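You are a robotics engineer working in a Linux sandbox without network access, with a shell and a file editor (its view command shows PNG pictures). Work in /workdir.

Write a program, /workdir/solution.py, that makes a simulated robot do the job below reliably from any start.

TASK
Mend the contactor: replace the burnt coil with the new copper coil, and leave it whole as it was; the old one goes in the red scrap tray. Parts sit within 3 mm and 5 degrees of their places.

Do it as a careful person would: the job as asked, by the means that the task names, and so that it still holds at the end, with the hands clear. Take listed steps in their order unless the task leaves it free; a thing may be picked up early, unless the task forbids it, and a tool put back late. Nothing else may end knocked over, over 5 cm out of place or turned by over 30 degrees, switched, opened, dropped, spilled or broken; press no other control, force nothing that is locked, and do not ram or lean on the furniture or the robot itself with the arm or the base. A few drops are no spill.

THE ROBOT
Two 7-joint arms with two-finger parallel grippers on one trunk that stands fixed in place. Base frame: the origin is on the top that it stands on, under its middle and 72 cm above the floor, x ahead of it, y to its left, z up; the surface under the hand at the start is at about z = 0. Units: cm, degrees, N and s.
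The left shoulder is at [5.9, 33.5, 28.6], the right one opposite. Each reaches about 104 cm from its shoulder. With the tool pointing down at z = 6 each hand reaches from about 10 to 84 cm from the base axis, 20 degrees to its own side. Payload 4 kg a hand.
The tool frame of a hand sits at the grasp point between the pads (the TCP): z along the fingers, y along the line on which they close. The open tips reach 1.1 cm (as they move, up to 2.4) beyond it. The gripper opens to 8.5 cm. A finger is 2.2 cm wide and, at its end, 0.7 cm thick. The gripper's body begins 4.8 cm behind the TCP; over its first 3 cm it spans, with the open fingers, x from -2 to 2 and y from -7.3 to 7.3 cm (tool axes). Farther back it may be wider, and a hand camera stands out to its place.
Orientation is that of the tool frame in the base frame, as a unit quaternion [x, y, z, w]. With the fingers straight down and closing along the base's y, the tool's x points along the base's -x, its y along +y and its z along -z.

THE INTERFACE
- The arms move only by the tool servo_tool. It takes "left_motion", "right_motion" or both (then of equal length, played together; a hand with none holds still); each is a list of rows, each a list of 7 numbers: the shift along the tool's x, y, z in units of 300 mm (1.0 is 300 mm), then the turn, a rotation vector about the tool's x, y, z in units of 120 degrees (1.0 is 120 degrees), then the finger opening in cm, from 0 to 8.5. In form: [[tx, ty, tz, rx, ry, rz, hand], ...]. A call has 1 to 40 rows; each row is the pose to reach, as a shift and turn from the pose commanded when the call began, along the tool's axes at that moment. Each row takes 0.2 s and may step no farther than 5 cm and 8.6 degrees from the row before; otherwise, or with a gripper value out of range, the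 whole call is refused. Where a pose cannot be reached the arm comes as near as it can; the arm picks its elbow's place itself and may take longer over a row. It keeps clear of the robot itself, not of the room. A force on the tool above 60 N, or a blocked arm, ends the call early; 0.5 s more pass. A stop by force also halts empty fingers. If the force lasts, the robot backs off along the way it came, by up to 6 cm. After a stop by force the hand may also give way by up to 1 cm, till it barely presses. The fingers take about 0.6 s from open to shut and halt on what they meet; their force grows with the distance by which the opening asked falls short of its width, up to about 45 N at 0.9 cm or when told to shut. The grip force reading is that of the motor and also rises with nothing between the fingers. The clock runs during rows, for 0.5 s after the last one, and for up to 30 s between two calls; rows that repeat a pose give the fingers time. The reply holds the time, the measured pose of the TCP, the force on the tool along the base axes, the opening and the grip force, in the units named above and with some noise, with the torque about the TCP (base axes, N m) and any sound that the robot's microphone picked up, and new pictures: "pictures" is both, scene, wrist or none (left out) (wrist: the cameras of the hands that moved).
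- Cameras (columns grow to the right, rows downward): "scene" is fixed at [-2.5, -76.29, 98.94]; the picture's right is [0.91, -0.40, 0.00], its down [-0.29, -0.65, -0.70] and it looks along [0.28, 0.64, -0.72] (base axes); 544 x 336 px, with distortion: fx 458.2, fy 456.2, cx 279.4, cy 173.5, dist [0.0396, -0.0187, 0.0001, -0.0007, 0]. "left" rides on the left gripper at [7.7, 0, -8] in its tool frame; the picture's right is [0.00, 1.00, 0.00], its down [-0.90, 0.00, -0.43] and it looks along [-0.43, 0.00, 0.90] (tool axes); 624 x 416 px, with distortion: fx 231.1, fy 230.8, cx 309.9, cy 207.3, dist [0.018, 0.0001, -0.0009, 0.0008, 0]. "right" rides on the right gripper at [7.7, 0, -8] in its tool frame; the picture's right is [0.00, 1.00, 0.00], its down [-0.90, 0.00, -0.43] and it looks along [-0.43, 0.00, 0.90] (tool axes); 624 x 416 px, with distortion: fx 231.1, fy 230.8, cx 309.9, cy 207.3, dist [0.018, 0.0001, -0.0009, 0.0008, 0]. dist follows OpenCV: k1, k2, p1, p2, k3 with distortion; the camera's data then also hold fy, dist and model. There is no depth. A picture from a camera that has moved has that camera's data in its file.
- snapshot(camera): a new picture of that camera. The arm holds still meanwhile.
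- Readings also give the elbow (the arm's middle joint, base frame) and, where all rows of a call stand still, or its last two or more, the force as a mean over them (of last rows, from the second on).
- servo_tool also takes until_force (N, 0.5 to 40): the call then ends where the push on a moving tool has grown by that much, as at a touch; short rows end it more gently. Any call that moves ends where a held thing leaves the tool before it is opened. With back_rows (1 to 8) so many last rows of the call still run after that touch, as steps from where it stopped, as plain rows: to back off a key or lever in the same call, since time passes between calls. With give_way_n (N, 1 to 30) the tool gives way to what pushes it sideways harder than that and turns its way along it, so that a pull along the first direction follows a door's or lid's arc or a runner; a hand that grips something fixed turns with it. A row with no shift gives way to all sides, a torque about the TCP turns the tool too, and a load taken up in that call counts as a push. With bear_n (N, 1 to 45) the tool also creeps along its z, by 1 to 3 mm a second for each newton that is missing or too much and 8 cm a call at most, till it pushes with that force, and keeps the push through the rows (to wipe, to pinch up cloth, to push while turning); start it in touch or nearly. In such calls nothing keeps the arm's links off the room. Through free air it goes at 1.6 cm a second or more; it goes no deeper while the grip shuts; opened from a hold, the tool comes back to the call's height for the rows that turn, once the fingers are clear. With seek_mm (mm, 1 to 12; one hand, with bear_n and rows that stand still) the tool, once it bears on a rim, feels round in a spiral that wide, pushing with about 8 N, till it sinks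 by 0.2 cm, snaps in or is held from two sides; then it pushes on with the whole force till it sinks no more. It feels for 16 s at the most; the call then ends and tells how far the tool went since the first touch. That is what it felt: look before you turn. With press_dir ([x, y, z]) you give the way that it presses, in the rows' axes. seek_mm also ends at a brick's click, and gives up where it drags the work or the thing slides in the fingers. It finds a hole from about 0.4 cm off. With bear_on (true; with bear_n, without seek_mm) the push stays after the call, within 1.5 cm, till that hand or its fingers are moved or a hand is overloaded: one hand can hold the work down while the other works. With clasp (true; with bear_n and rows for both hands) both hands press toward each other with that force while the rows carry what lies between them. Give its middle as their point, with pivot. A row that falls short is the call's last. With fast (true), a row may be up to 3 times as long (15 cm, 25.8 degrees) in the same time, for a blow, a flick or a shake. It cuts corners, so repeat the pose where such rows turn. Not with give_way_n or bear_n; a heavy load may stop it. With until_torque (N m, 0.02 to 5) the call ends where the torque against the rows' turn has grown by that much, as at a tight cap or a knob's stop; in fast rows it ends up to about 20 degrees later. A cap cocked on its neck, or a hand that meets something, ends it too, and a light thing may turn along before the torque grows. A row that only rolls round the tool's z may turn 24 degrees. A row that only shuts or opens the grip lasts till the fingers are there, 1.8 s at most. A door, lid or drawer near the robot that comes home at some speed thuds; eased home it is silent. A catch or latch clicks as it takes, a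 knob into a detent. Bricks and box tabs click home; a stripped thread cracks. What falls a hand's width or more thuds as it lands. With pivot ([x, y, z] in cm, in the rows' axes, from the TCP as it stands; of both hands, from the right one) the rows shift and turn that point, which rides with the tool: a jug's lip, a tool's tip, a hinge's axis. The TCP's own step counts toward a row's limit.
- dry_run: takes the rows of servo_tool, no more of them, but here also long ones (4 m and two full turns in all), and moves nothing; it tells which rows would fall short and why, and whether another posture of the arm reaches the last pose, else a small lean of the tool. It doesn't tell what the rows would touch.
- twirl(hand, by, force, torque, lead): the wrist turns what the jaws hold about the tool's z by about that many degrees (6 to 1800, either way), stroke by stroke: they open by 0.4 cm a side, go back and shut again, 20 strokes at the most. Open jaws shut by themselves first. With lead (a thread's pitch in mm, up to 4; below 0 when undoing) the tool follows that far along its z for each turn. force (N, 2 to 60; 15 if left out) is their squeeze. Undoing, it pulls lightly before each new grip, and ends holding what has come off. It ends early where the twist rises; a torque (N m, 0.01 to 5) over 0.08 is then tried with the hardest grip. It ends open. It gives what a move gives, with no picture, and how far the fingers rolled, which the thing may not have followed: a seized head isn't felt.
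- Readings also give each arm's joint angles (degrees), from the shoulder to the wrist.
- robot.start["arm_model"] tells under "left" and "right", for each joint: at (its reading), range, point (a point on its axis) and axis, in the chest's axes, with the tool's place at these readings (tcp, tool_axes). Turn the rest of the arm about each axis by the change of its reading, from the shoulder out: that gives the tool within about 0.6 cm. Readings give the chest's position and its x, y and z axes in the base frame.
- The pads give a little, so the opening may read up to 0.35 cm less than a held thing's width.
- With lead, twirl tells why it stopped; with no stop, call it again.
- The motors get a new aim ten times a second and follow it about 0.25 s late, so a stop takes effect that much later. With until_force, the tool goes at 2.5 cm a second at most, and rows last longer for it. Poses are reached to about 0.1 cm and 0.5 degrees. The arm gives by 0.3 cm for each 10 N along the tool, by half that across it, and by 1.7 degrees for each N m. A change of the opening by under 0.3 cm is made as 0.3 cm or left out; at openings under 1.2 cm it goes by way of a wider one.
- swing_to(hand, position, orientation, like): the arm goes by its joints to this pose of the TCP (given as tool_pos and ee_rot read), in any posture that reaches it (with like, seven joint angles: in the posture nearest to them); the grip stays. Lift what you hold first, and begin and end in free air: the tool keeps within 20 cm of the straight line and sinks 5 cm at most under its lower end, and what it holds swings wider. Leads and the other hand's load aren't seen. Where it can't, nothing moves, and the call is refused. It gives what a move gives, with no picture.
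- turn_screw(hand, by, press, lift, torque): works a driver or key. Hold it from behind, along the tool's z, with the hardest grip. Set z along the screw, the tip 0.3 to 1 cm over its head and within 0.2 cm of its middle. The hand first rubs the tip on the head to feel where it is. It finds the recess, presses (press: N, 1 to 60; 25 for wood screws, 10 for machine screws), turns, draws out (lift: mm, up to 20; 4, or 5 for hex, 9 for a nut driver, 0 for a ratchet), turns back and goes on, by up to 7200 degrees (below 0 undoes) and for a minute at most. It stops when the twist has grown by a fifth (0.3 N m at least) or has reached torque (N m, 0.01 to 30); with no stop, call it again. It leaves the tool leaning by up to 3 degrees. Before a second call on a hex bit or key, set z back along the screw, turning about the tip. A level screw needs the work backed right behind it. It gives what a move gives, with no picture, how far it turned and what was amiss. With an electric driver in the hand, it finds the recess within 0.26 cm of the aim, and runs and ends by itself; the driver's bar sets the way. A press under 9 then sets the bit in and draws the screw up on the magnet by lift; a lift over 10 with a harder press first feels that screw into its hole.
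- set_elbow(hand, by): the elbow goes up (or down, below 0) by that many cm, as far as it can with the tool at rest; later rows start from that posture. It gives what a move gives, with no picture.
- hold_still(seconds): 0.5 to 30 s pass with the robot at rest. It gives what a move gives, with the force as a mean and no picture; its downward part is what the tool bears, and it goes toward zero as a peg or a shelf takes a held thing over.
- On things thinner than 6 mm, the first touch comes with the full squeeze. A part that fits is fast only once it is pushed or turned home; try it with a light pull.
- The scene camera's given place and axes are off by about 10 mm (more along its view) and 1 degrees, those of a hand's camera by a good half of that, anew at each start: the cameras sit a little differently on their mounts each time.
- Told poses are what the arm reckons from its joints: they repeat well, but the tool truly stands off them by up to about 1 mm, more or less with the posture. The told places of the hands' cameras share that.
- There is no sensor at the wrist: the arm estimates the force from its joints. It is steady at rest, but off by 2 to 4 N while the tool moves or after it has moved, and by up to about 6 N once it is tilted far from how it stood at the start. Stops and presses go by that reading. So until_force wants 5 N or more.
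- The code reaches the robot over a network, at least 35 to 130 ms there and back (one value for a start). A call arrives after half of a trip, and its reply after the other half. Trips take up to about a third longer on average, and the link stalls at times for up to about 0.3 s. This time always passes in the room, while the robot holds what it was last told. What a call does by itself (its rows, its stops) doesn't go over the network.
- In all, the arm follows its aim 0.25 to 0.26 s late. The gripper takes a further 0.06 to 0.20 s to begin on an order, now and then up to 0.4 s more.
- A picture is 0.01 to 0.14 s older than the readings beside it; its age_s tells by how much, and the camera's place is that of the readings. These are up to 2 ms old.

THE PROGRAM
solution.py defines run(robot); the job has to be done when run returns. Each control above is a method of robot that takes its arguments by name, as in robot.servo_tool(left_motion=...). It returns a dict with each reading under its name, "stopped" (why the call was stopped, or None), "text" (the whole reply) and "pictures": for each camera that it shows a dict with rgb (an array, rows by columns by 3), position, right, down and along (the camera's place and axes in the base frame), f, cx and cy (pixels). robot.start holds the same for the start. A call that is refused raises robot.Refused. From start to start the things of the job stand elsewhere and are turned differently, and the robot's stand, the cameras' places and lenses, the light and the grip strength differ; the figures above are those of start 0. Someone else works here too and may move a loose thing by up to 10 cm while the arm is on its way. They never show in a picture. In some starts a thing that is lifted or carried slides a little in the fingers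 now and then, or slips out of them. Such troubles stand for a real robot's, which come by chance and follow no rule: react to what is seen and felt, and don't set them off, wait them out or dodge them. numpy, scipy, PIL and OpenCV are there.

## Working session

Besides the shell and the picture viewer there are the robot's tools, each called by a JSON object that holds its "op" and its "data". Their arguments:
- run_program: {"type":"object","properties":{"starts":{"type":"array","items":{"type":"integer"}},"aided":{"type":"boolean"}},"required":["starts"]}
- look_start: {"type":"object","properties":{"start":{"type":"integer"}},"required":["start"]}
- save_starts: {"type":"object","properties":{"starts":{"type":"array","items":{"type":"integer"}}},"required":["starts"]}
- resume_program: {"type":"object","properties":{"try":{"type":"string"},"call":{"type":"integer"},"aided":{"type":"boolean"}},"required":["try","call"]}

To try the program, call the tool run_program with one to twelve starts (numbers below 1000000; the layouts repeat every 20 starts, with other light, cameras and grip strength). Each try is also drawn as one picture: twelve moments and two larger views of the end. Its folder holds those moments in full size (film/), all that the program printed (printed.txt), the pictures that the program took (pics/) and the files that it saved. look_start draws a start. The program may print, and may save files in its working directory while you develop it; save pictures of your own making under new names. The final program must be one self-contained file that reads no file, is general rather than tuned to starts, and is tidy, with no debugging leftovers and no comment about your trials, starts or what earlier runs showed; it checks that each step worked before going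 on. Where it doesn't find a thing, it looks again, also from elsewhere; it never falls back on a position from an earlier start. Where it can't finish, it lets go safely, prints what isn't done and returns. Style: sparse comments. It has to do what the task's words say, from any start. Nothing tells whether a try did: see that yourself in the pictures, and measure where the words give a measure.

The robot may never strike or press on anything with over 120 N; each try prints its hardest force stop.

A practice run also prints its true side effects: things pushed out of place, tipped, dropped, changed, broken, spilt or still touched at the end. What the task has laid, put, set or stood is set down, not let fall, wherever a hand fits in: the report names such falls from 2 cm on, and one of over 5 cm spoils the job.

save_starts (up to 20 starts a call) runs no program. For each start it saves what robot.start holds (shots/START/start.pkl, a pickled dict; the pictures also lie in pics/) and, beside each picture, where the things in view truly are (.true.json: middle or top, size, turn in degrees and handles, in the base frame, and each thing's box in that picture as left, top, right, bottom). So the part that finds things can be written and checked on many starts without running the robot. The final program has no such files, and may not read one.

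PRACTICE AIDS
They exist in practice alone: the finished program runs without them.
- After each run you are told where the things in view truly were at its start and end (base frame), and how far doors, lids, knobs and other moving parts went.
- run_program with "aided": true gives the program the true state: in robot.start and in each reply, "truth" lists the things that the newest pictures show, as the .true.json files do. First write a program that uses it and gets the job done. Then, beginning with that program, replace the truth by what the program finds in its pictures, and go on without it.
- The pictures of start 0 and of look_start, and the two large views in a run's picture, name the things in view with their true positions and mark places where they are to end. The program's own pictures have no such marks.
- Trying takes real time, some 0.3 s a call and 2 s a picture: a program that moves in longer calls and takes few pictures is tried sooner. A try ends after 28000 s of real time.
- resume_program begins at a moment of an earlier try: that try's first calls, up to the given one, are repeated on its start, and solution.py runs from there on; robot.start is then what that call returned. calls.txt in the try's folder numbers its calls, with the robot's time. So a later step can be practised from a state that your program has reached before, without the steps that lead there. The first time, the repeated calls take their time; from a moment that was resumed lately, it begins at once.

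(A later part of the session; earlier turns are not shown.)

View /workdir/v/a.png

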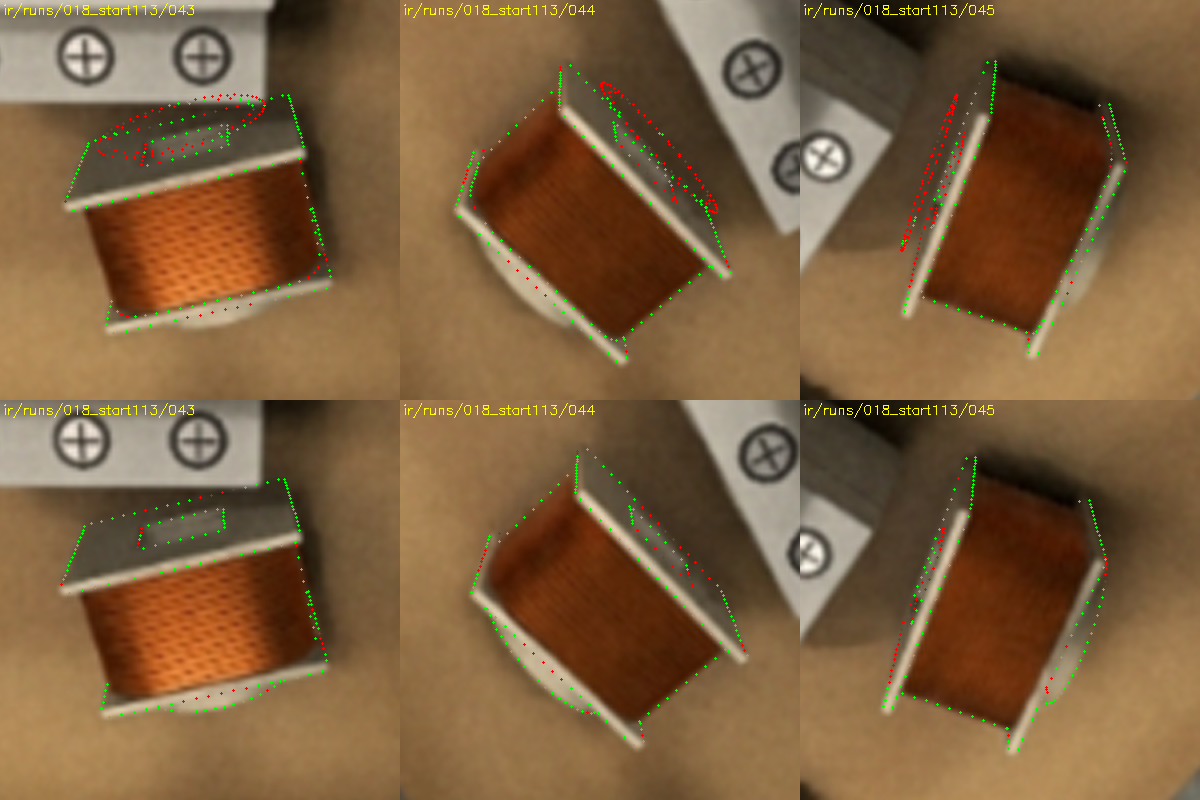

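```bash
cd /workdir; ls; wc -l src/*.py; cat src/00_head.py src/10_shapes.py src/20_view.py
```

```text
dev
pics
runs
shots
solution.py
src
src_bak1
src_bak2
start0
v
   77 src/00_head.py
  180 src/10_shapes.py
  140 src/20_view.py
  111 src/25_find.py
  146 src/30_kin.py
  133 src/40_arm.py
   86 src/50_things.py
  308 src/60_bench.py
   99 src/65_plan.py
  231 src/70_job.py
 1511 total
"""Replace a contactor's burnt coil. Lengths in cm, angles in degrees, forces in N."""
import collections
import contextlib
import functools
import itertools

import cv2
import numpy as np
from scipy.optimize import least_squares
from scipy.spatial.transform import Rotation

UP = np.array([0.0, 0.0, 1.0])
DOWN = np.diag([-1.0, 1.0, -1.0])


class Setback(Exception):
    """A step that went wrong and may be tried again after a new look."""


class Defeat(Exception):
    """The job cannot be finished."""


def turn(axis, degrees):
    return Rotation.from_euler(axis, degrees, degrees=True).as_matrix()


def from_vector(radians):
    return Rotation.from_rotvec(radians).as_matrix()


def to_vector(matrix):
    return Rotation.from_matrix(matrix).as_rotvec()


def angle_of(matrix):
    return np.degrees(np.linalg.norm(to_vector(matrix)))


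def lean_of(axis):
    """The angle between a unit vector and the vertical."""
    return np.degrees(np.arccos(np.clip(axis[..., 2], -1, 1)))


def unit(v):
    return v / np.maximum(np.linalg.norm(v, axis=-1, keepdims=True), 1e-9)


class Pose:
    def __init__(self, p=(0, 0, 0), R=None):
        self.p = np.array(p, float)
        self.R = np.eye(3) if R is None else np.array(R, float)

    def __matmul__(self, other):
        return Pose(self.p + self.R @ other.p, self.R @ other.R)

    def __add__(self, shift):
        return Pose(self.p + shift, self.R)

    def __call__(self, points):
        return np.asarray(points) @ self.R.T + self.p

    def inverse(self):
        return Pose(-self.R.T @ self.p, self.R.T)

    def at_height(self, z):
        return Pose([self.p[0], self.p[1], z], self.R)

    def backed(self, distance):
        return self + -distance * self.R[:, 2]

    def near(self, other, distance, degrees):
        return np.linalg.norm(self.p - other.p) < distance and angle_of(self.R @ other.R.T) < degrees


def pointing_down(p, yaw=0.0, pitch=0.0):
    return Pose(p, turn('z', yaw) @ DOWN @ turn('y', pitch))


# ---------------------------------------------------------------- shapes of the things

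# Mean and spread of log(red/green), log(green/blue) and log(green), relative to the board's wood.
COLOURS = {
    'wood': ([0.0, 0.0, -0.1], [0.05, 0.08, 0.45]),
    'green': ([-0.31, -0.28, -0.45], [0.04, 0.05, 0.35]),
    'dark': ([-0.21, -0.37, -1.4], [0.05, 0.06, 0.55]),
    'pale': ([-0.18, -0.29, 0.1], [0.06, 0.08, 0.35]),
    'copper': ([0.4, 0.45, -0.9], [0.17, 0.3, 0.5]),
    'burnt': ([-0.06, -0.26, -1.4], [0.06, 0.06, 0.55]),
    'red': ([1.0, -0.22, -1.0], [0.3, 0.1, 0.5]),
    'blue': ([-0.62, -0.9, -0.4], [0.15, 0.15, 0.4]),
}
WOOD = np.array([0.26, 0.41, 4.87])
BOARD_TOP = 0.9
PLATE_TOP = 1.64


def rectangle(x, y):
    return np.array([[x, y], [-x, y], [-x, -y], [x, -y]]) / 2


def circle(diameter, corners=28):
    angles = np.arange(corners) * 2 * np.pi / corners
    return diameter / 2 * np.column_stack([np.cos(angles), np.sin(angles)])


def rounded(x, y, radius):
    arc = radius * np.array([[1, 0], [0.87, 0.5], [0.5, 0.87], [0, 1]])
    return np.vstack([corner + arc @ turn('z', 90 * k)[:2, :2].T
                      for k, corner in enumerate(rectangle(x - 2 * radius, y - 2 * radius))])


def lattice(*ticks):
    return np.array(list(itertools.product(*ticks)), float)


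class Shape:
    """Boxes that block sight and fingers, with samples of the edges and of the coloured skin."""

    def __init__(self, spacing=0.3, opaque=True):
        self.spacing, self.opaque = spacing, opaque
        self.boxes = np.zeros((0, 2, 3))
        self.edges = np.zeros((0, 4, 3))
        self.creases = np.zeros(0, bool)
        self.skin = np.zeros((0, 2, 3))
        self.colours = np.zeros(0, int)

    @property
    def size(self):
        return np.ptp(self.boxes, axis=(0, 1))

    def paint(self, points, normal, colour):
        self.skin = np.concatenate([self.skin, [[point, normal] for point in points]])
        self.colours = np.r_[self.colours, [list(COLOURS).index(colour)] * len(points)]
        return self

    def box(self, x, y, low, high, colour=None, at=(0, 0)):
        corners = np.array([[-x / 2, -y / 2, low], [x / 2, y / 2, high]]) + [*at, 0]
        self.boxes = np.concatenate([self.boxes, [corners]])
        counts = np.round((corners[1] - corners[0]) / (2.5 * self.spacing)).astype(int)
        for axis, end in itertools.product(range(3), (0, 1)) if colour else ():
            ticks = [a + (b - a) * (np.arange(n) + 0.5) / max(n, 1) for a, b, n in zip(*corners, counts)]
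            ticks[axis] = [corners[end, axis]]
            if all(len(row) for row in ticks):
                self.paint(lattice(*ticks), (2 * end - 1) * np.eye(3)[axis], colour)
        return self

    def edge(self, a, b, face, other, crease):
        count = max(1, round(np.linalg.norm(b - a) / self.spacing))
        rows = [[a + (b - a) * (k + 0.5) / count, (b - a) / count, face, other] for k in range(count)]
        self.edges = np.concatenate([self.edges, rows])
        self.creases = np.r_[self.creases, [crease] * count]

    def prism(self, outline, low, high, parts='low high sides', crease=False, axes=np.eye(3)):
        """Edges of an outline swept along z; without crease they count only on the silhouette."""
        points = np.column_stack([outline, np.zeros(len(outline))]) @ axes.T
        up = axes[:, 2]
        faces = unit(np.cross(np.roll(points, -1, axis=0) - points, up))
        for k, (a, b) in enumerate(zip(points, np.roll(points, -1, axis=0))):
            if 'low' in parts:
                self.edge(a + low * up, b + low * up, faces[k], -up, crease)
            if 'high' in parts:
                self.edge(a + high * up, b + high * up, faces[k], up, crease)
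            if 'sides' in parts:
                self.edge(a + low * up, a + high * up, faces[k], faces[k - 1], crease)
        return self


def base_shape():
    shape = Shape(0.4).box(12.4, 15.0, 0, PLATE_TOP, 'green').prism(rectangle(12.42, 15.02), 0, PLATE_TOP)
    shape.box(9.2, 5.55, PLATE_TOP, 2.8, 'dark').prism(rectangle(9.22, 5.56), PLATE_TOP, 2.8)
    shape.box(7.6, 5.6, 2.8, 3.65, 'dark').prism(rectangle(7.6, 5.63), 2.8, 3.65, 'high sides')
    for x, width in ((-2.54, 0.73), (0, 1.39), (2.54, 0.73)):
        shape.box(width, 1.5, 3.65, 4.62, at=(x, 0))
        shape.prism(rectangle(width, 1.5) + [x, 0], 0, 4.62, 'high', crease=True)
    return shape.box(0.2, 4.9, 3.65, 4.7, at=(-3.3, 0)).box(0.2, 4.9, 3.65, 4.7, at=(3.3, 0))


def head_shape(shape, z=0.0):
    half = np.array([[3.81, -3.4], [3.81, 1.6], [2.09, 1.6], [2.09, 3.2]])
    profile = np.vstack([half, half[::-1] * [-1, 1]]) + [0, z]
    shape.box(7.6, 5.6, z - 3.4, z + 1.6, 'pale').box(4.18, 5.6, z + 1.6, z + 3.2, 'pale')
    shape.prism(profile, -2.8, 2.8, crease=True, axes=turn('x', 90))
    shape.box(0.94, 1.77, z + 3.2, z + 3.38, 'blue')
    return shape.prism(rectangle(0.94, 1.77), z + 3.2, z + 3.38, 'low high')


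def coil_shape(flange, winding):
    shape = Shape(0.25)
    for low in (-1.6, 1.02):
        shape.box(3.8, 4.4, low, low + 0.16, flange).prism(rectangle(3.81, 4.41), low, low + 0.16, 'low high')
    shape.box(3.55, 3.0, -1.44, 1.02, winding).box(2.4, 4.2, -1.44, 1.02, winding)
    shape.prism(rounded(3.55, 4.2, 0.78), -1.44, 1.02, 'low sides')
    shape.prism(rectangle(1.5, 1.7)[::-1], -1.6, 1.18, 'low high', crease=True)
    shape.prism(circle(3.37), 0, 1.6, 'high', crease=True)
    return shape.prism(circle(2.93)[::-1], 0, 1.6, 'high', crease=True)


def spring_shape():
    shape = Shape(0.25, opaque=False).box(2.7, 2.7, -1, 1)
    shape.prism(circle(2.67), -0.92, 0.92).prism(circle(2.46)[::-1], -0.89, 0.89, 'low high')
    return shape.paint([[*point, z] for point in circle(2.56, 12) for z in (-0.7, 0, 0.7)], [0, 0, 0], 'pale')


def tray_shape():
    shape = Shape(0.5).box(9.4, 12.4, 0, 0.4, 'red')
    for side in (-1, 1):
        shape.box(0.5, 12.0, 0, 2.0, 'red', at=(4.65 * side, 0)).box(9.0, 0.5, 0, 2.0, 'red', at=(0, 6.15 * side))
    return shape.prism(rounded(10.07, 13.1, 0.85), 0, 1.97, 'high').prism(rounded(9.85, 12.85, 0.6), 0, 2, 'low')


def clearance(shape, pose, other, place):
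    """The distance between the boxes of two things, at least; below 0 where they overlap."""
    crossed = np.cross(pose.R.T[:, None], place.R.T).reshape(9, 3)
    axes = unit(np.vstack([pose.R.T, place.R.T, crossed[np.linalg.norm(crossed, axis=1) > 0.05]])).T
    (middles, halves), (others, widths) = (
        (at(boxes.mean(axis=1)) @ axes, np.ptp(boxes, axis=1) @ np.abs(at.R.T @ axes) / 2)
        for boxes, at in ((shape.boxes, pose), (other.boxes, place)))
    return (np.abs(middles[:, None] - others) - halves[:, None] - widths).max(axis=2).min()


def underside(shape, pose):
    """The height of a thing's lowest corner."""
    return pose.p[2] + (shape.boxes * pose.R[2]).min(axis=1).sum(axis=1).min()


def fingertip(gap):
    """How far the fingers reach beyond the TCP."""
    return np.sqrt(5.715 ** 2 - (gap / 2 - 0.49) ** 2) - 3.2


@functools.lru_cache
def gripper(gap, whole=False):
    tip, shape = fingertip(gap), Shape()
    for side in (-1, 1):
        shape.box(2.2, 0.7, tip - 3.8, tip, at=(0, side * (gap / 2 + 0.35)))
        shape.box(1.6, 0.6, tip - 4.0, tip - 1.6, at=(0, side * (gap / 2 + 1.0)))
        shape.box(1.6, 1.3, tip - 5.5, tip - 2.7, at=(0, side * (gap / 2 + 1.35)))
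        shape.box(3.9, 3.4, tip - 7.5, tip - 4.0, at=(0, side * (gap / 2 + 1.6)))
    shape.box(4.0, 13.0, -10.0, -5.5)
    if whole:
        shape.box(2.8, 1.4, -5.5, -3.2, at=(0, 4.6)).box(2.8, 1.4, -5.5, -3.2, at=(0, -4.6))
        shape.box(8.0, 8.0, -16, -7.5).box(10.0, 10.0, -36, -16).box(3.0, 5.0, -12.4, -7.3, at=(-4.4, 0))
        shape.box(6.4, 3.8, -12.6, -7.6, at=(7.2, 0)).box(6.0, 9.4, -20, -12.9, at=(6.1, 0))
    return shape


BASE, HEAD = base_shape(), head_shape(Shape(0.35))
CONTACTOR = head_shape(base_shape(), 7.05)
NEW_COIL, BURNT_COIL = coil_shape('pale', 'copper'), coil_shape('burnt', 'burnt')
SPRING, TRAY = spring_shape(), tray_shape()
BOARD = Shape(1.5).box(26.0, 74.0, -BOARD_TOP, 0, 'wood').prism(rectangle(26.0, 74.0), -BOARD_TOP, 0, 'low high')
DESK = Shape().box(300, 300, -5, 0)
TRUNK = Shape().box(22, 26, 0, 45)
LEAFLET = Shape().box(10, 120, -5, 29, at=(5, 0))
LEAFLET_PLACE = Pose([14, 0, 0], turn('y', 19))
LABEL = Shape().box(2.2, 12.0, -0.1, 0.1, at=(-12, 0))


# ---------------------------------------------------------------- pictures

DIRECTIONS = 8


def blocked(points, eye, shape, pose):
    """Which of the points a thing hides from the eye."""
    back = pose.inverse()
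    start = back(points)[:, None]
    ray = back(eye) - start
    ray[np.abs(ray) < 1e-9] = 1e-9
    a, b = (shape.boxes[:, 0] + 0.025 - start) / ray, (shape.boxes[:, 1] - 0.025 - start) / ray
    enter, leave = np.minimum(a, b).max(axis=2), np.maximum(a, b).min(axis=2)
    return ((enter < leave) & (leave > 0) & (enter < 1)).any(axis=1)


def sample(image, pixels):
    grid = pixels.astype(np.float32).reshape(len(pixels), -1, 2)
    return cv2.remap(image, grid, None, cv2.INTER_LINEAR, borderMode=cv2.BORDER_REPLICATE)


def edge_strength(slope, brightness):
    return np.clip((slope / np.sqrt(np.maximum(brightness, 0) + 4) - 0.16) / 0.7, 0, 1)


class Mount:
    """How a camera truly sits, as a shift and a turn from its told place."""

    def __init__(self):
        self.error = np.zeros(6)
        self.pose = Pose()

    def correct(self, step):
        self.error = self.error + step
        self.pose = Pose(self.error[:3], from_vector(self.error[3:]))


class View:
    """An undistorted picture from a hand's camera."""

    def __init__(self, picture, mount, tool, gap):
        self.mount, self.fingers = mount, (gripper(gap), tool)
        axes = np.column_stack([picture[name] for name in ('right', 'down', 'along')])
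        self.told = Pose(picture['position'], Rotation.from_matrix(axes).as_matrix())
        self.focal = np.array([picture['f'], picture.get('fy', picture['f'])])
        self.centre = np.array([picture['cx'], picture['cy']])
        self.size = np.array(picture['rgb'].shape[1::-1])
        lens = np.vstack([np.column_stack([np.diag(self.focal), self.centre]), [0, 0, 1]])
        warp = cv2.initUndistortRectifyMap(lens, np.array(picture.get('dist', [0.0] * 5), float), None, lens,
                                           tuple(map(int, self.size)), cv2.CV_32FC1)
        rgb = cv2.remap(picture['rgb'].astype(np.float32), *warp, cv2.INTER_CUBIC, borderMode=cv2.BORDER_REPLICATE)
        self.rgb = np.maximum(cv2.GaussianBlur(rgb, (0, 0), 0.6), 0)
        self.tones = self.rgb @ np.array([[1 / 3, 1.5, 0], [1 / 3, -1.5, 1.2], [1 / 3, 0, -1.2]], np.float32)

    @property
    def camera(self):
        return self.told @ self.mount.pose

    def maps(self):
        """Per pixel: how well it fits each colour, and how near an edge of each direction runs."""
        logs = np.log(cv2.GaussianBlur(self.rgb, (0, 0), 0.8) + 6)
        tint = logs @ np.array([[1, 0, 0], [-1, 1, 1], [0, -1, 0]], np.float32)
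        wooden = (np.abs(tint - WOOD) < [0.12, 0.16, 0.8]).all(axis=2)
        tint -= np.median(tint[wooden], axis=0) if wooden.sum() > 2000 else WOOD
        odds = np.dstack([(1 + (((tint - mean) / spread) ** 2).sum(axis=2) / 8) ** -5.5
                          for mean, spread in np.array(list(COLOURS.values()), np.float32)])
        colours = odds / (odds.sum(axis=2, keepdims=True) + 1e-4)
        dx, dy = (cv2.Sobel(self.tones, -1, *order, scale=1 / 8) for order in ((1, 0), (0, 1)))
        xx, xy, yy = (dx * dx).sum(axis=2), (dx * dy).sum(axis=2), (dy * dy).sum(axis=2)
        strength = edge_strength(np.sqrt(xx + yy), self.tones[..., 0])
        angle = np.arctan2(2 * xy, xx - yy) / 2
        edges = np.dstack([strength * np.cos(angle - k * np.pi / DIRECTIONS) ** 8 for k in range(DIRECTIONS)])
        edges = cv2.GaussianBlur(cv2.dilate(edges, np.ones((3, 3))), (0, 0), 1.5)
        return np.dstack([colours, edges]).astype(np.float16)

    def project(self, points):
        camera = self.camera
        local = (points - camera.p) @ camera.R
        return local[..., :2] / np.maximum(local[..., 2:], 0.1) * self.focal + self.centre

    def read(self, points, layers):
        """The maps' values at the points; nan outside the picture."""
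        pixels = np.rint(self.project(points)).astype(int)
        inside = np.clip(pixels, 0, self.size - 1)
        values = self.maps[inside[..., 1], inside[..., 0], layers].astype(np.float32)
        return np.where((pixels == inside).all(axis=-1), values, np.nan)

    def shows(self, points, things):
        pixels = self.project(points)
        seen = ((pixels > 4) & (pixels < self.size - 5)).all(axis=-1)
        for shape, pose in [*things, self.fingers]:
            seen[seen] = ~blocked(points[seen], self.camera.p, shape, pose)
        return seen

    def outline(self, shape, pose, others):
        """The visible edge samples: their numbers, their normals in the picture and their lengths."""
        points = pose(shape.edges[:, 0])
        facing = np.einsum('nfk,nk->nf', shape.edges[:, 2:] @ pose.R.T, self.camera.p - points) > 0
        index = np.flatnonzero(facing.any(axis=1) & (shape.creases | ~facing.all(axis=1)))
        index = index[self.shows(points[index], [(shape, pose)] * shape.opaque + list(others))]
        along = self.project(points[index] + shape.edges[index, 1] @ pose.R.T) - self.project(points[index])
        return index, unit(along)[:, ::-1] * [1, -1], np.linalg.norm(along, axis=1)

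    def skin(self, shape, pose, others):
        """The visible skin samples: their places, their colours and how squarely they are seen."""
        points, normals = pose(shape.skin[:, 0]), shape.skin[:, 1] @ pose.R.T
        facing = np.where(normals.any(axis=1), (normals * unit(self.camera.p - points)).sum(axis=1), 1)
        seen = facing > 0.1
        seen[seen] = self.shows(points[seen], [(shape, pose)] * shape.opaque + list(others))
        return points[seen], shape.colours[seen], facing[seen]

    def match(self, shape, pose, others, reach):
        """For the visible edge samples, the likeliest edges of the picture within reach pixels."""
        index, normals, lengths = self.outline(shape, pose, others)
        pixels = self.project(pose(shape.edges[index, 0]))
        if not len(index):
            return index, normals, pixels, lengths, lengths
        steps = np.arange(-reach - 1, reach + 1.01, 0.5)
        lines = pixels[:, None] + steps[:, None] * normals[:, None]
        along = (normals[:, ::-1] * [1, -1])[:, None]
        profile = sum(sample(self.tones, lines + side * along) for side in (-1, 0, 1)) / 3
        slope = np.linalg.norm(profile[:, 2:] - profile[:, :-2], axis=2)
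        before, peak, after = slope[:, :-2], slope[:, 1:-1], slope[:, 2:]
        merit = np.sqrt(peak) * ((peak >= before) & (peak > after)) / (1 + 2 * (steps[2:-2] / reach) ** 2)
        best = np.arange(len(index)), merit.argmax(axis=1)
        bend = np.minimum(before[best] + after[best] - 2 * peak[best], -1e-6)
        offset = steps[2:-2][best[1]] + np.clip(0.25 * (before[best] - after[best]) / bend, -0.25, 0.25)
        strength = edge_strength(peak[best], profile[:, 2:-2, 0][best]) * (merit[best] > 0)
        return index, normals, pixels + offset[:, None] * normals, strength, lengths

    def misses(self, points, normals, targets):
        """Distances of the points from their edges in pixels, and how a shift changes them."""
        camera = self.camera
        local = (points - camera.p) @ camera.R
        scaled = normals * self.focal / local[:, 2:]
        slopes = np.column_stack([scaled, -(scaled * local[:, :2]).sum(axis=1) / local[:, 2]])
        return ((self.project(points) - targets) * normals).sum(axis=1), slopes @ camera.R.T
```

```bash
cd /workdir; cat src/25_find.py src/30_kin.py
```

```text
# ---------------------------------------------------------------- finding things in pictures

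# How far a fit may stray from its first guess: shifts in cm, turns in radians.
RESTING = np.array([10, 10, 0.003, 1e-4, 1e-4, 1])
UPRIGHT = np.array([10, 10, 10, 0.01, 0.01, 1])
FREE = np.array([10, 10, 10, 1, 1, 1])
MOUNT_SPREAD = np.array([0.5, 0.5, 0.9, 0.012, 0.012, 0.012])


def fit(shape, pose, views, others=(), spread=RESTING, reaches=(7, 5, 3, 2, 1.5), axes=np.eye(3), mount=None):
    """Moves a shape, and if given the camera's mount, till its edges lie on those in the pictures."""
    count = 12 if mount else 6
    stiffness = np.r_[spread, MOUNT_SPREAD][:count] ** -2.0
    damping = np.tile([1, 1, 1, 4, 4, 4], 2)[:count] * (0.5 if mount else 10)
    moved = np.zeros(6)
    for reach in reaches:
        matches = [view.match(shape, pose, others, reach) for view in views]
        for _ in range(3):
            curvature = np.diag(stiffness + damping)
            pull = stiffness * np.r_[moved, mount.error if mount else []]
            for view, (index, normals, targets, strength, lengths) in zip(views, matches):
                points, camera = pose(shape.edges[index, 0]), view.camera
                miss, slope = view.misses(points, normals, targets)
                rows = np.hstack([slope @ axes, np.cross(points - pose.p, slope) @ axes, -slope @ camera.R,
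                                  -np.cross(points - camera.p, slope) @ camera.R])[:, :count]
                weights = strength * np.minimum(lengths / 3, 1) / (1 + (miss / (0.3 * reach)) ** 2)
                curvature += (rows.T * weights) @ rows
                pull += rows.T @ (weights * miss)
            step = -np.linalg.solve(curvature, pull)
            moved += step[:6]
            pose = Pose(pose.p + axes @ step[:3], from_vector(axes @ step[3:6]) @ pose.R)
            if mount:
                mount.correct(step[6:])
    return pose


class Sighting:
    """A pose, with how far the edges and colours in the pictures bear it out."""

    def __init__(self, shape, pose, views, others=()):
        self.pose, self.length = pose, 1e-6
        hits, area, coloured = 0.0, 1e-6, 0.0
        for view in views:
            index, normals, targets, strength, lengths = view.match(shape, pose, others, 3)
            miss = view.misses(pose(shape.edges[index, 0]), normals, targets)[0]
            hits += lengths @ (strength * np.exp(-miss ** 2))
            self.length += lengths.sum()
            points, colours, facing = view.skin(shape, pose, others)
            coloured += facing @ view.read(points, colours)
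            area += facing.sum()
        self.edges, self.colour = hits / self.length, coloured / area
        self.merit = self.length * (self.edges + 0.5 * self.colour - 0.7)
        self.sure = bool(self.edges > 0.42 and self.colour > (0.45 if shape.opaque else 0.12) and self.length > 50)


def seeds(shape, places, views, clutter, count):
    """The places, off all clutter, round which the pictures show the shape's colours and crossing edges."""
    cloud = lattice(*[(-1, 0, 1)] * 3) * 0.3 * shape.size.clip(max=12)
    points = (places[:, None] + cloud).reshape(-1, 3)
    layers = np.r_[len(COLOURS) + np.arange(DIRECTIONS), np.unique(shape.colours)]
    total, weight = np.zeros((2, len(places)))
    for view in views:
        seen = view.shows(points, ())
        seen[seen] = view.shows(4 * points[seen] - 3 * view.camera.p, clutter)
        values = np.zeros((len(points), len(layers)), np.float32)
        values[seen] = view.read(points[seen, None], layers)
        seen = seen.reshape(len(places), -1).sum(axis=1)
        edges, colours = np.hsplit(values.reshape(len(places), len(cloud), -1).sum(axis=1), [DIRECTIONS])
        crossing = np.minimum(*np.hsplit(edges, 2)).mean(axis=1) / (seen + 1e-6)
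        total += colours.sum(axis=1) * np.minimum(crossing / (0.06 if shape.opaque else 0.2), 1)
        weight += seen
    score, found = total / (weight + 0.5 * len(cloud)), []
    while len(found) < count and score.max() > 0.05:
        found.append(places[score.argmax()])
        score[np.linalg.norm(places - found[-1], axis=1) < 0.3 * shape.size.max() + 1.5] = 0
    return found


def sweep(shape, pose, shifts, views, others):
    """The best of the shifted poses by the pictures' coarse maps, with its score."""
    score = np.zeros(len(shifts))
    for view in views:
        index, normals, lengths = view.outline(shape, pose, others)
        index, normals, lengths = index[::2], normals[::2], 2 * lengths[::2]
        turns = np.rint(np.arctan2(normals[:, 1], normals[:, 0]) / np.pi * DIRECTIONS).astype(int)
        points, colours, facing = view.skin(shape, pose, others)
        values = view.read(np.vstack([pose(shape.edges[index, 0]), points]) + shifts[:, None],
                           np.r_[len(COLOURS) + turns % DIRECTIONS, colours])
        score += np.nan_to_num(values - 0.4) @ np.r_[lengths, facing * lengths.sum() / (facing.sum() + 1e-6)]
    return score.max(), pose + shifts[score.argmax()]


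def refine(shape, pose, views, others=(), spread=RESTING, **options):
    return Sighting(shape, fit(shape, pose, views, others, spread, **options), views, others)


def best_of(*sightings):
    return max(sightings, key=lambda sighting: sighting.merit)


def search(shape, guesses, shifts, views, others=(), spread=RESTING, tries=6, **options):
    """The best sighting that the guessed poses lead to."""
    ranked = sorted((sweep(shape, guess, shifts, views, others) for guess in guesses), key=lambda item: -item[0])
    return best_of(*(refine(shape, pose, views, others, spread, **options) for _, pose in ranked[:tries]))


def shifts_within(across, step=0.4, up=0.0):
    ticks, heights = (step * np.arange(-round(span / step), round(span / step) + 1) for span in (across, up))
    return lattice(ticks, ticks, heights)


# ---------------------------------------------------------------- arm postures

ELBOW_HEIGHT = 50.0
SHELF_UNDERSIDE = 67.5
BEFORE_LEAFLET, OVER_LEAFLET = 52.0, 29.5
USUAL_POSTURE = np.array([-10.0, 55.0, -80.0, 110.0, 55.0, 75.0, 60.0])


class Kinematics:
    """The joint model of one arm, used to keep its elbow out and below the wall shelf."""

    def __init__(self, start, side):
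        model = start['arm_model'][side]
        chest = Pose(start['chest position'], np.array(start['chest axes']).T)
        self.outward = 1 if side == 'left' else -1
        self.at = np.array(model['at'])
        self.points = chest(model['point'])
        self.axes = unit(np.array(model['axis']) @ chest.R.T)
        self.tool = chest @ Pose(model['tcp'], np.array(model['tool_axes']).T)
        self.limits = np.array(model['range']).T + [[3], [-3]]
        self.shoulder = self.points[1]
        self.upper, self.fore, self.hand = np.linalg.norm(
            np.diff([*self.points[1::2], self.tool.p], axis=0), axis=1)

    def forward(self, joints):
        """Tool positions, tool axes, elbows and wrists for rows of joint angles."""
        turns = np.radians(np.atleast_2d(joints) - self.at)
        R, t, places = np.tile(np.eye(3), (len(turns), 1, 1)), np.zeros((len(turns), 3)), []
        for point, axis, angle in zip(self.points, self.axes, turns.T):
            places.append(R @ point + t)
            R = R @ from_vector(angle[:, None] * axis)
            t = places[-1] - R @ point
        return R @ self.tool.p + t, R @ self.tool.R, places[3], places[5]

    def pose(self, joints):
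        p, R, _, _ = self.forward(joints)
        return Pose(p[0], R[0])

    def elbow_for(self, pose, swivel=None):
        reach = pose.p - self.hand * pose.R[:, 2] - self.shoulder
        length = min(np.linalg.norm(reach), self.upper + self.fore - 0.1)
        along = unit(reach)
        run = (self.upper ** 2 - self.fore ** 2 + length ** 2) / (2 * length)
        centre, radius = self.shoulder + run * along, np.sqrt(max(self.upper ** 2 - run ** 2, 1))
        up = unit(UP - along[2] * along)
        if swivel is None:
            swivel = np.arccos(np.clip((ELBOW_HEIGHT - centre[2]) / (radius * up[2]), -0.3, 0.9))
        side = self.outward * np.cross(up, along)
        return centre + radius * (np.cos(swivel) * up + np.sin(swivel) * side)

    def solve(self, pose, seed=USUAL_POSTURE, swivel=None):
        """Joint angles for a tool pose, or None where it is out of reach."""
        elbow = self.elbow_for(pose, swivel)

        def errors(joints):
            p, R, elbows, _ = self.forward(joints)
            return np.hstack([p - pose.p, 30 * to_vector(R @ pose.R.T), 0.05 * (elbows - elbow)])

        def slopes(joints):
            rows = errors(joints + np.vstack([np.zeros(7), 1e-3 * np.eye(7)]))
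            return (rows[1:] - rows[0]).T / 1e-3

        low, high = self.limits.copy()
        low[6], high[6] = -540, 540
        joints = least_squares(lambda q: errors(q)[0], np.clip(seed, low + 1, high - 1), slopes,
                               bounds=(low, high), max_nfev=40, ftol=1e-4).x
        joints[6] = (joints[6] + 180) % 360 - 180
        left = errors(joints)[0]
        if np.linalg.norm(left[:6]) > 0.15 or abs(joints[6]) > self.limits[1, 6]:
            return None
        return joints

    def angles(self, pose):
        """Yaw, pitch and roll from pointing down; the yaw runs round the side on which the wrist has room."""
        yaw, pitch, roll = Rotation.from_matrix(pose.R @ DOWN).as_euler('ZYX', degrees=True)
        return np.array([self.outward * ((self.outward * yaw + 110) % 360 - 110), pitch, roll])

    def posture(self, pose):
        """Joint angles with the elbow out and the wrist neither straight nor wound round, or None."""
        joints = self.solve(pose)
        if joints is None or joints[5] < 12 or abs(joints[6] + self.outward * self.angles(pose)[0] - 80) > 150:
            return None
        return joints if 38 < self.forward(joints)[2][0, 2] < ELBOW_HEIGHT + 5 else None

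    def hazards(self, start):
        """A function that rates a swing between two postures by how near it comes to the room and the robot."""
        (tcp0,), _, elbow0, wrist0 = self.forward(start)
        edges = np.arange(25.0, 45.0, 2.5)[:, None]

        def room(places):
            return np.hypot(np.maximum(edges - places[:, 0], 0), np.maximum(SHELF_UNDERSIDE - places[:, 2], 0))

        edges = edges[room(elbow0)[:, 0] > 6.5]
        elbow_room, wrist_room = np.minimum(room(elbow0), 9.5), np.minimum(room(wrist0), 7)

        def rate(a, b):
            share = np.linspace(0, 1, 25)[:, None]
            tcp, R, elbow, wrist = self.forward(a + share * (b - a))
            x, y, z = tcp.T
            faults = [3 * (elbow_room - room(elbow)), 3 * (wrist_room - room(wrist)),
                      3 * np.min([x - BEFORE_LEAFLET, OVER_LEAFLET - 0.5 - z,
                                  2 * np.linalg.norm((tcp - tcp0)[:, :2], axis=1)], axis=0),
                      3 * (x - max(tcp0[0], 56) - 0.5),
                      min(z[0], z[-1]) - 3 - z, 19 + 8 * np.linalg.norm(R[:, :2, 2], axis=1) - z,
                      min(self.outward * tcp0[1], 20) - self.outward * y, self.outward * y - 65,
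                      min(self.outward * elbow0[0, 1], 10) - self.outward * elbow[:, 1], 45 - elbow[:, 2],
                      18 - np.linalg.norm((tcp - self.shoulder)[:, :2], axis=1),
                      np.linalg.norm(tcp - tcp[0] - share * (tcp[-1] - tcp[0]), axis=1) - 12]
            return sum(np.max(fault, initial=0) ** 2 for fault in faults) + 0.003 * np.abs(b - a).max()

        return rate

    def way_out(self, joints, goal):
        """Postures that lead from any posture to the usual one at goal, over the leaflet and clear of the shelf."""
        start, rate = self.pose(joints), self.hazards(joints)

        def stations(place):
            found = [self.solve(Pose(place, start.R), seed, swivel) for swivel in np.radians(np.arange(-75, 76, 15))
                     for seed in ([joints, USUAL_POSTURE] if swivel > 0 else [joints])]
            return [posture for posture in found if posture is not None]

        places = [start.p + share * (goal.p - start.p) for share in (0, 0.2, 0.5, 1)]
        if start.p[0] > BEFORE_LEAFLET + 1:
            places[:2] = [[x, start.p[1], max(start.p[2], OVER_LEAFLET)] for x in (start.p[0], BEFORE_LEAFLET - 2)]
        layers = [stations(place) for place in places]
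        best = [(0.0, [joints])]
        for layer in [*layers, layers[-1], [self.posture(goal)]]:
            best += [min(((total + rate(way[-1], posture) + 0.05, way + [posture]) for total, way in best),
                         key=lambda item: item[0]) for posture in layer]
        total, way = best[-1]
        return (way if total < 3 else self.ease(way, rate))[1:]

    def ease(self, way, rate):
        """Halves the swings of a way and shifts the postures between them for as long as that helps."""
        way = [posture for a, b in zip(way, way[1:]) for posture in (a, (a + b) / 2)] + way[-1:]
        rates, chance = list(map(rate, way, way[1:])), np.random.default_rng(0)
        for _ in range(4000):
            k = chance.integers(1, len(way) - 1)
            if rates[k - 1] + rates[k] > 1.3:
                posture = np.clip(way[k] + chance.normal(0, chance.choice([2, 6, 15]), 7), *self.limits)
                both = rate(way[k - 1], posture), rate(posture, way[k + 1])
                if sum(both) < rates[k - 1] + rates[k]:
                    way[k], rates[k - 1:k + 1] = posture, both
        return way
```

```bash
cd /workdir; cat src/40_arm.py src/50_things.py
```

```text
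# ---------------------------------------------------------------- moving an arm

APPROACH = 6.5


class Arm:
    def __init__(self, robot, side):
        self.robot, self.side = robot, side
        self.model, self.mount = Kinematics(robot.start, side), Mount()
        self.outward = self.model.outward
        self.doorstep = pointing_down([28, 38 * self.outward, 22])
        self.reply = robot.start
        self.aim = self.pose
        self.opening = 8.5
        self.parked = self.askew = False
        self.hold = self.load = self.in_hand = None

    def reading(self, name):
        return self.reply[f'{self.side}_{name}']

    @property
    def pose(self):
        return Pose(self.reading('tool_pos'), Rotation.from_quat(self.reading('ee_rot')).as_matrix())

    @property
    def gap(self):
        return self.reading('finger_gap')

    def heard(self, sound):
        return any(line.startswith('heard') and sound in line for line in self.reply['text'].splitlines())

    def call(self, control, goal=None, **arguments):
        """Runs a control, keeps track of the load, and tells why it was stopped, if it was."""
        try:
            self.reply = getattr(self.robot, control)(**arguments)
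        except self.robot.Refused as refusal:
            raise Setback(f'a move was refused: {refusal}') from refusal
        stopped = self.reply['stopped']
        if goal:
            self.aim, self.parked = self.pose if stopped else goal, False
        if self.load:
            part = self.load
            part.pose = self.pose @ self.in_hand
            if 'left the tool' in (stopped or '') or self.gap < self.opening + 0.15:
                self.load = None
                part.lose()
                raise Setback(f'the {part.name} slipped out of the fingers')
        return stopped

    def look(self):
        picture = self.robot.snapshot(camera=self.side)['pictures'][self.side]
        return View(picture, self.mount, self.pose, self.gap)

    def move(self, goal=None, opening=None, step=2.0, hold=1, **options):
        goal = goal or self.aim
        if opening is not None:
            self.opening = min(opening, 8.5)
        way = self.aim.inverse() @ goal
        spin = np.degrees(to_vector(way.R))
        count = int(np.clip(np.ceil(max(np.linalg.norm(way.p) / step, np.linalg.norm(spin) / 6)), 1, 40 - hold))
        rows = [[*map(float, np.r_[way.p / 30, spin / 120] * min(k + 1, count) / count), float(self.opening)]
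                for k in range(count + hold)]
        return self.call('servo_tool', goal, **{f'{self.side}_motion': rows}, **options)

    def glide(self, goal, **options):
        """A straight move that should meet nothing."""
        stopped = not self.aim.near(goal, 0.01, 0.1) and self.move(goal, **options)
        if stopped or not self.pose.near(goal, 0.45, 3):
            raise Setback(f'the {self.side} hand did not get to where it was sent')

    def feel(self, goal, force, step):
        """A straight move that gives up at a touch; tells whether it went all the way."""
        stopped = self.move(goal, step=step, until_force=force)
        if not self.pose.near(goal, 0.2, 2):
            self.aim = self.pose
        return not stopped

    def press(self, force, **options):
        """Bears straight down from where the tool is."""
        self.move(hold=6, bear_n=force, press_dir=(-UP @ self.aim.R).tolist(), **options)
        self.aim = self.pose

    def let_go(self):
        self.load = None
        self.move(opening=self.hold.opening, hold=2)
        self.feel(self.aim.backed(APPROACH), 15, step=2.0)
        self.hold = None

    def swing(self, goal, posture):
        try:
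            stopped = self.call('swing_to', goal, hand=self.side, position=goal.p.tolist(), like=posture.tolist(),
                                orientation=Rotation.from_matrix(goal.R).as_quat().tolist())
        except Setback as setback:
            if not isinstance(setback.__cause__, self.robot.Refused):
                raise
            stopped = self.move(goal)
        if stopped:
            raise Setback(f'the {self.side} arm was stopped on its way')

    def between(self, start, goal):
        """Poses along the straight way."""
        a, b = self.model.angles(start), self.model.angles(goal)
        count = 2 + int(np.linalg.norm(goal.p - start.p) / 2.5 + np.abs(b - a).max() / 20)
        return [Pose(start.p + share * (goal.p - start.p),
                     Rotation.from_euler('ZYX', a + share * (b - a), degrees=True).as_matrix() @ DOWN)
                for share in np.linspace(0, 1, count)]

    def straight(self, a, b):
        share = np.linspace(0, 1, 9)[:, None]
        tcp, R, elbow, _ = self.model.forward(a + share * (b - a))
        stray = tcp - tcp[0] - share * (tcp[-1] - tcp[0])
        lean = R[:, :, 2] - unit(R[0, :, 2] + share * (R[-1, :, 2] - R[0, :, 2]))
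        return (np.abs(stray).max() < 1.0 and stray[:, 2].min() > -0.4 and np.abs(lean).max() < 0.08
                and np.abs(b - a).max() < 120 and elbow[:, 2].max() < max(elbow[0, 2], ELBOW_HEIGHT + 5) + 0.5)

    def travel(self, goal):
        """Goes along the straight way in swings, which keep the arm in its usual posture."""
        stops = [(pose, self.model.posture(pose)) for pose in self.between(self.aim, goal)]
        if stops[-1][1] is None:
            raise Setback(f'the {self.side} hand cannot reach {goal.p.round(1)}')
        stops = [stop for stop in stops if stop[1] is not None]
        while stops:
            now = np.array(self.reading('joint angles'))
            k = max(i for i, (_, posture) in enumerate(stops) if i == 0 or self.straight(now, posture))
            self.swing(*stops[k])
            stops = stops[k + 1:]
        self.glide(goal)

    def unfold(self):
        for posture in self.model.way_out(np.array(self.reading('joint angles')), self.doorstep):
            self.swing(self.model.pose(posture), posture)


# ---------------------------------------------------------------- the things of the job

def yawed(ups, step, span=360):
    """Orientations that turn each of a thing's directions upward, at every yaw."""
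    tips = [from_vector(unit(np.cross(up, UP) + [1e-6, 0, 0]) * np.radians(lean_of(up))) for up in unit(np.array(ups))]
    return [turn('z', yaw) @ tip for tip in tips for yaw in range(0, span, step)]


class Thing:
    """Something that stands flat; its pose is that of the middle of its foot."""

    def __init__(self, name, shape):
        self.name, self.shape, self.solid = name, shape, shape
        self.pose = self.last_seen = None
        self.rests = yawed([UP], 10, 180)
        self.half = np.zeros(3)

    def lose(self):
        self.pose, self.last_seen = None, self.pose or self.last_seen

    def height(self, R):
        return np.abs(R[2]) @ self.half


Grip = collections.namedtuple('Grip', 'tool width cost square')


class Part(Thing):
    """A part of the contactor; its pose is that of its middle."""

    def __init__(self, name, shape, size, seat, lead, depth):
        super().__init__(name, shape)
        self.half, self.seat, self.lead = np.array(size) / 2, Pose(seat * UP), lead
        self.solid = Shape().box(*size[:2], -self.half[2], self.half[2])
        self.round = size[0] == size[1]
        if self.round:
            self.twins = [turn('z', yaw) @ turn('x', flip) for yaw in range(0, 360, 30) for flip in (0, 180)]
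            self.rests = [np.eye(3)] + yawed([[1, 0, 0]], 15, 180)
            self.leans = yawed([turn('y', tilt)[2] for tilt in (15, 30, 45, 60, 75)], 20)
        else:
            self.twins = [np.eye(3), turn('z', 180)]
            self.rests = yawed([UP, -UP], 15, 180) + yawed([[1, 0, 0], [0, 1, 0]], 15)
            heights = np.linspace(-0.98, 0.98, 45)
            self.leans = yawed([turn('z', 68.75 * k % 180) @ [np.sqrt(1 - z * z), 0, z]
                                for k, z in enumerate(heights)], 20)
        self.grips = list(self.ways_to_grip(depth))
        self.stances = [R @ twin for R in self.rests for twin in self.twins]

    def tipped(self, R):
        lean = lean_of(R[:, 2])
        return min(lean, 180 - lean) if self.round else lean

    def ways_to_grip(self, depth):
        """Square grips come along the part's axis, as seating needs; the others are for righting it."""
        for yaw, pitch in itertools.product(range(0, 360, 30 if self.round else 90), range(0, 360, 15)):
            R, width = pointing_down([0, 0, 0], yaw, pitch).R, 2 * self.half[int(yaw % 180 == 0)]
            holds = [(deep, aside, cost + 12 * abs(aside) + 10 * (width > 7), False)
                     for deep, cost in ((0.7, 12), (0.2, 18), (-0.5, 45)) for aside in (0, -0.5, 0.5)]
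            if pitch % 180 == 0 if self.round else pitch == yaw % 180 == 0:
                holds.append((depth, 0, 0, True))
            for deep, aside, cost, square in holds:
                yield Grip(Pose(R @ [aside, 0, deep - fingertip(width)], R), width, cost, square)

    def twin_near(self, pose, R):
        """The same placing of the part, with its axes as near as may be to the given ones."""
        if self.round:
            axis = pose.R[:, 2] * np.sign(pose.R[:, 2] @ R[:, 2] + 1e-9)
            return Pose(pose.p, Rotation.align_vectors([axis], [R[:, 2]])[0].as_matrix() @ R)
        return Pose(pose.p, max((pose.R @ twin for twin in self.twins), key=lambda each: np.trace(each @ R.T)))

    def tidy(self, pose):
        """For a round part: axes with z upward and y level."""
        if not self.round:
            return pose
        axis = pose.R[:, 2] * np.sign(pose.R[2, 2] + 1e-9)
        yaw = np.degrees(np.arctan2(axis[1], axis[0])) if lean_of(axis) > 5 else 0
        return self.twin_near(pose, turn('z', yaw) @ turn('y', lean_of(axis)))


def lettering(pose, view):
    """The pattern of the print on the head's top."""
    face = lattice(np.linspace(-1.9, 1.9, 29), np.linspace(-2.6, 2.6, 39), [3.2])
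    grey = np.log(sample(view.tones, view.project(pose(face)))[:, 0, 0] + 6).reshape(29, 39)
    return unit((cv2.GaussianBlur(grey, (0, 0), 0.8) - cv2.GaussianBlur(grey, (0, 0), 3)).ravel())
```

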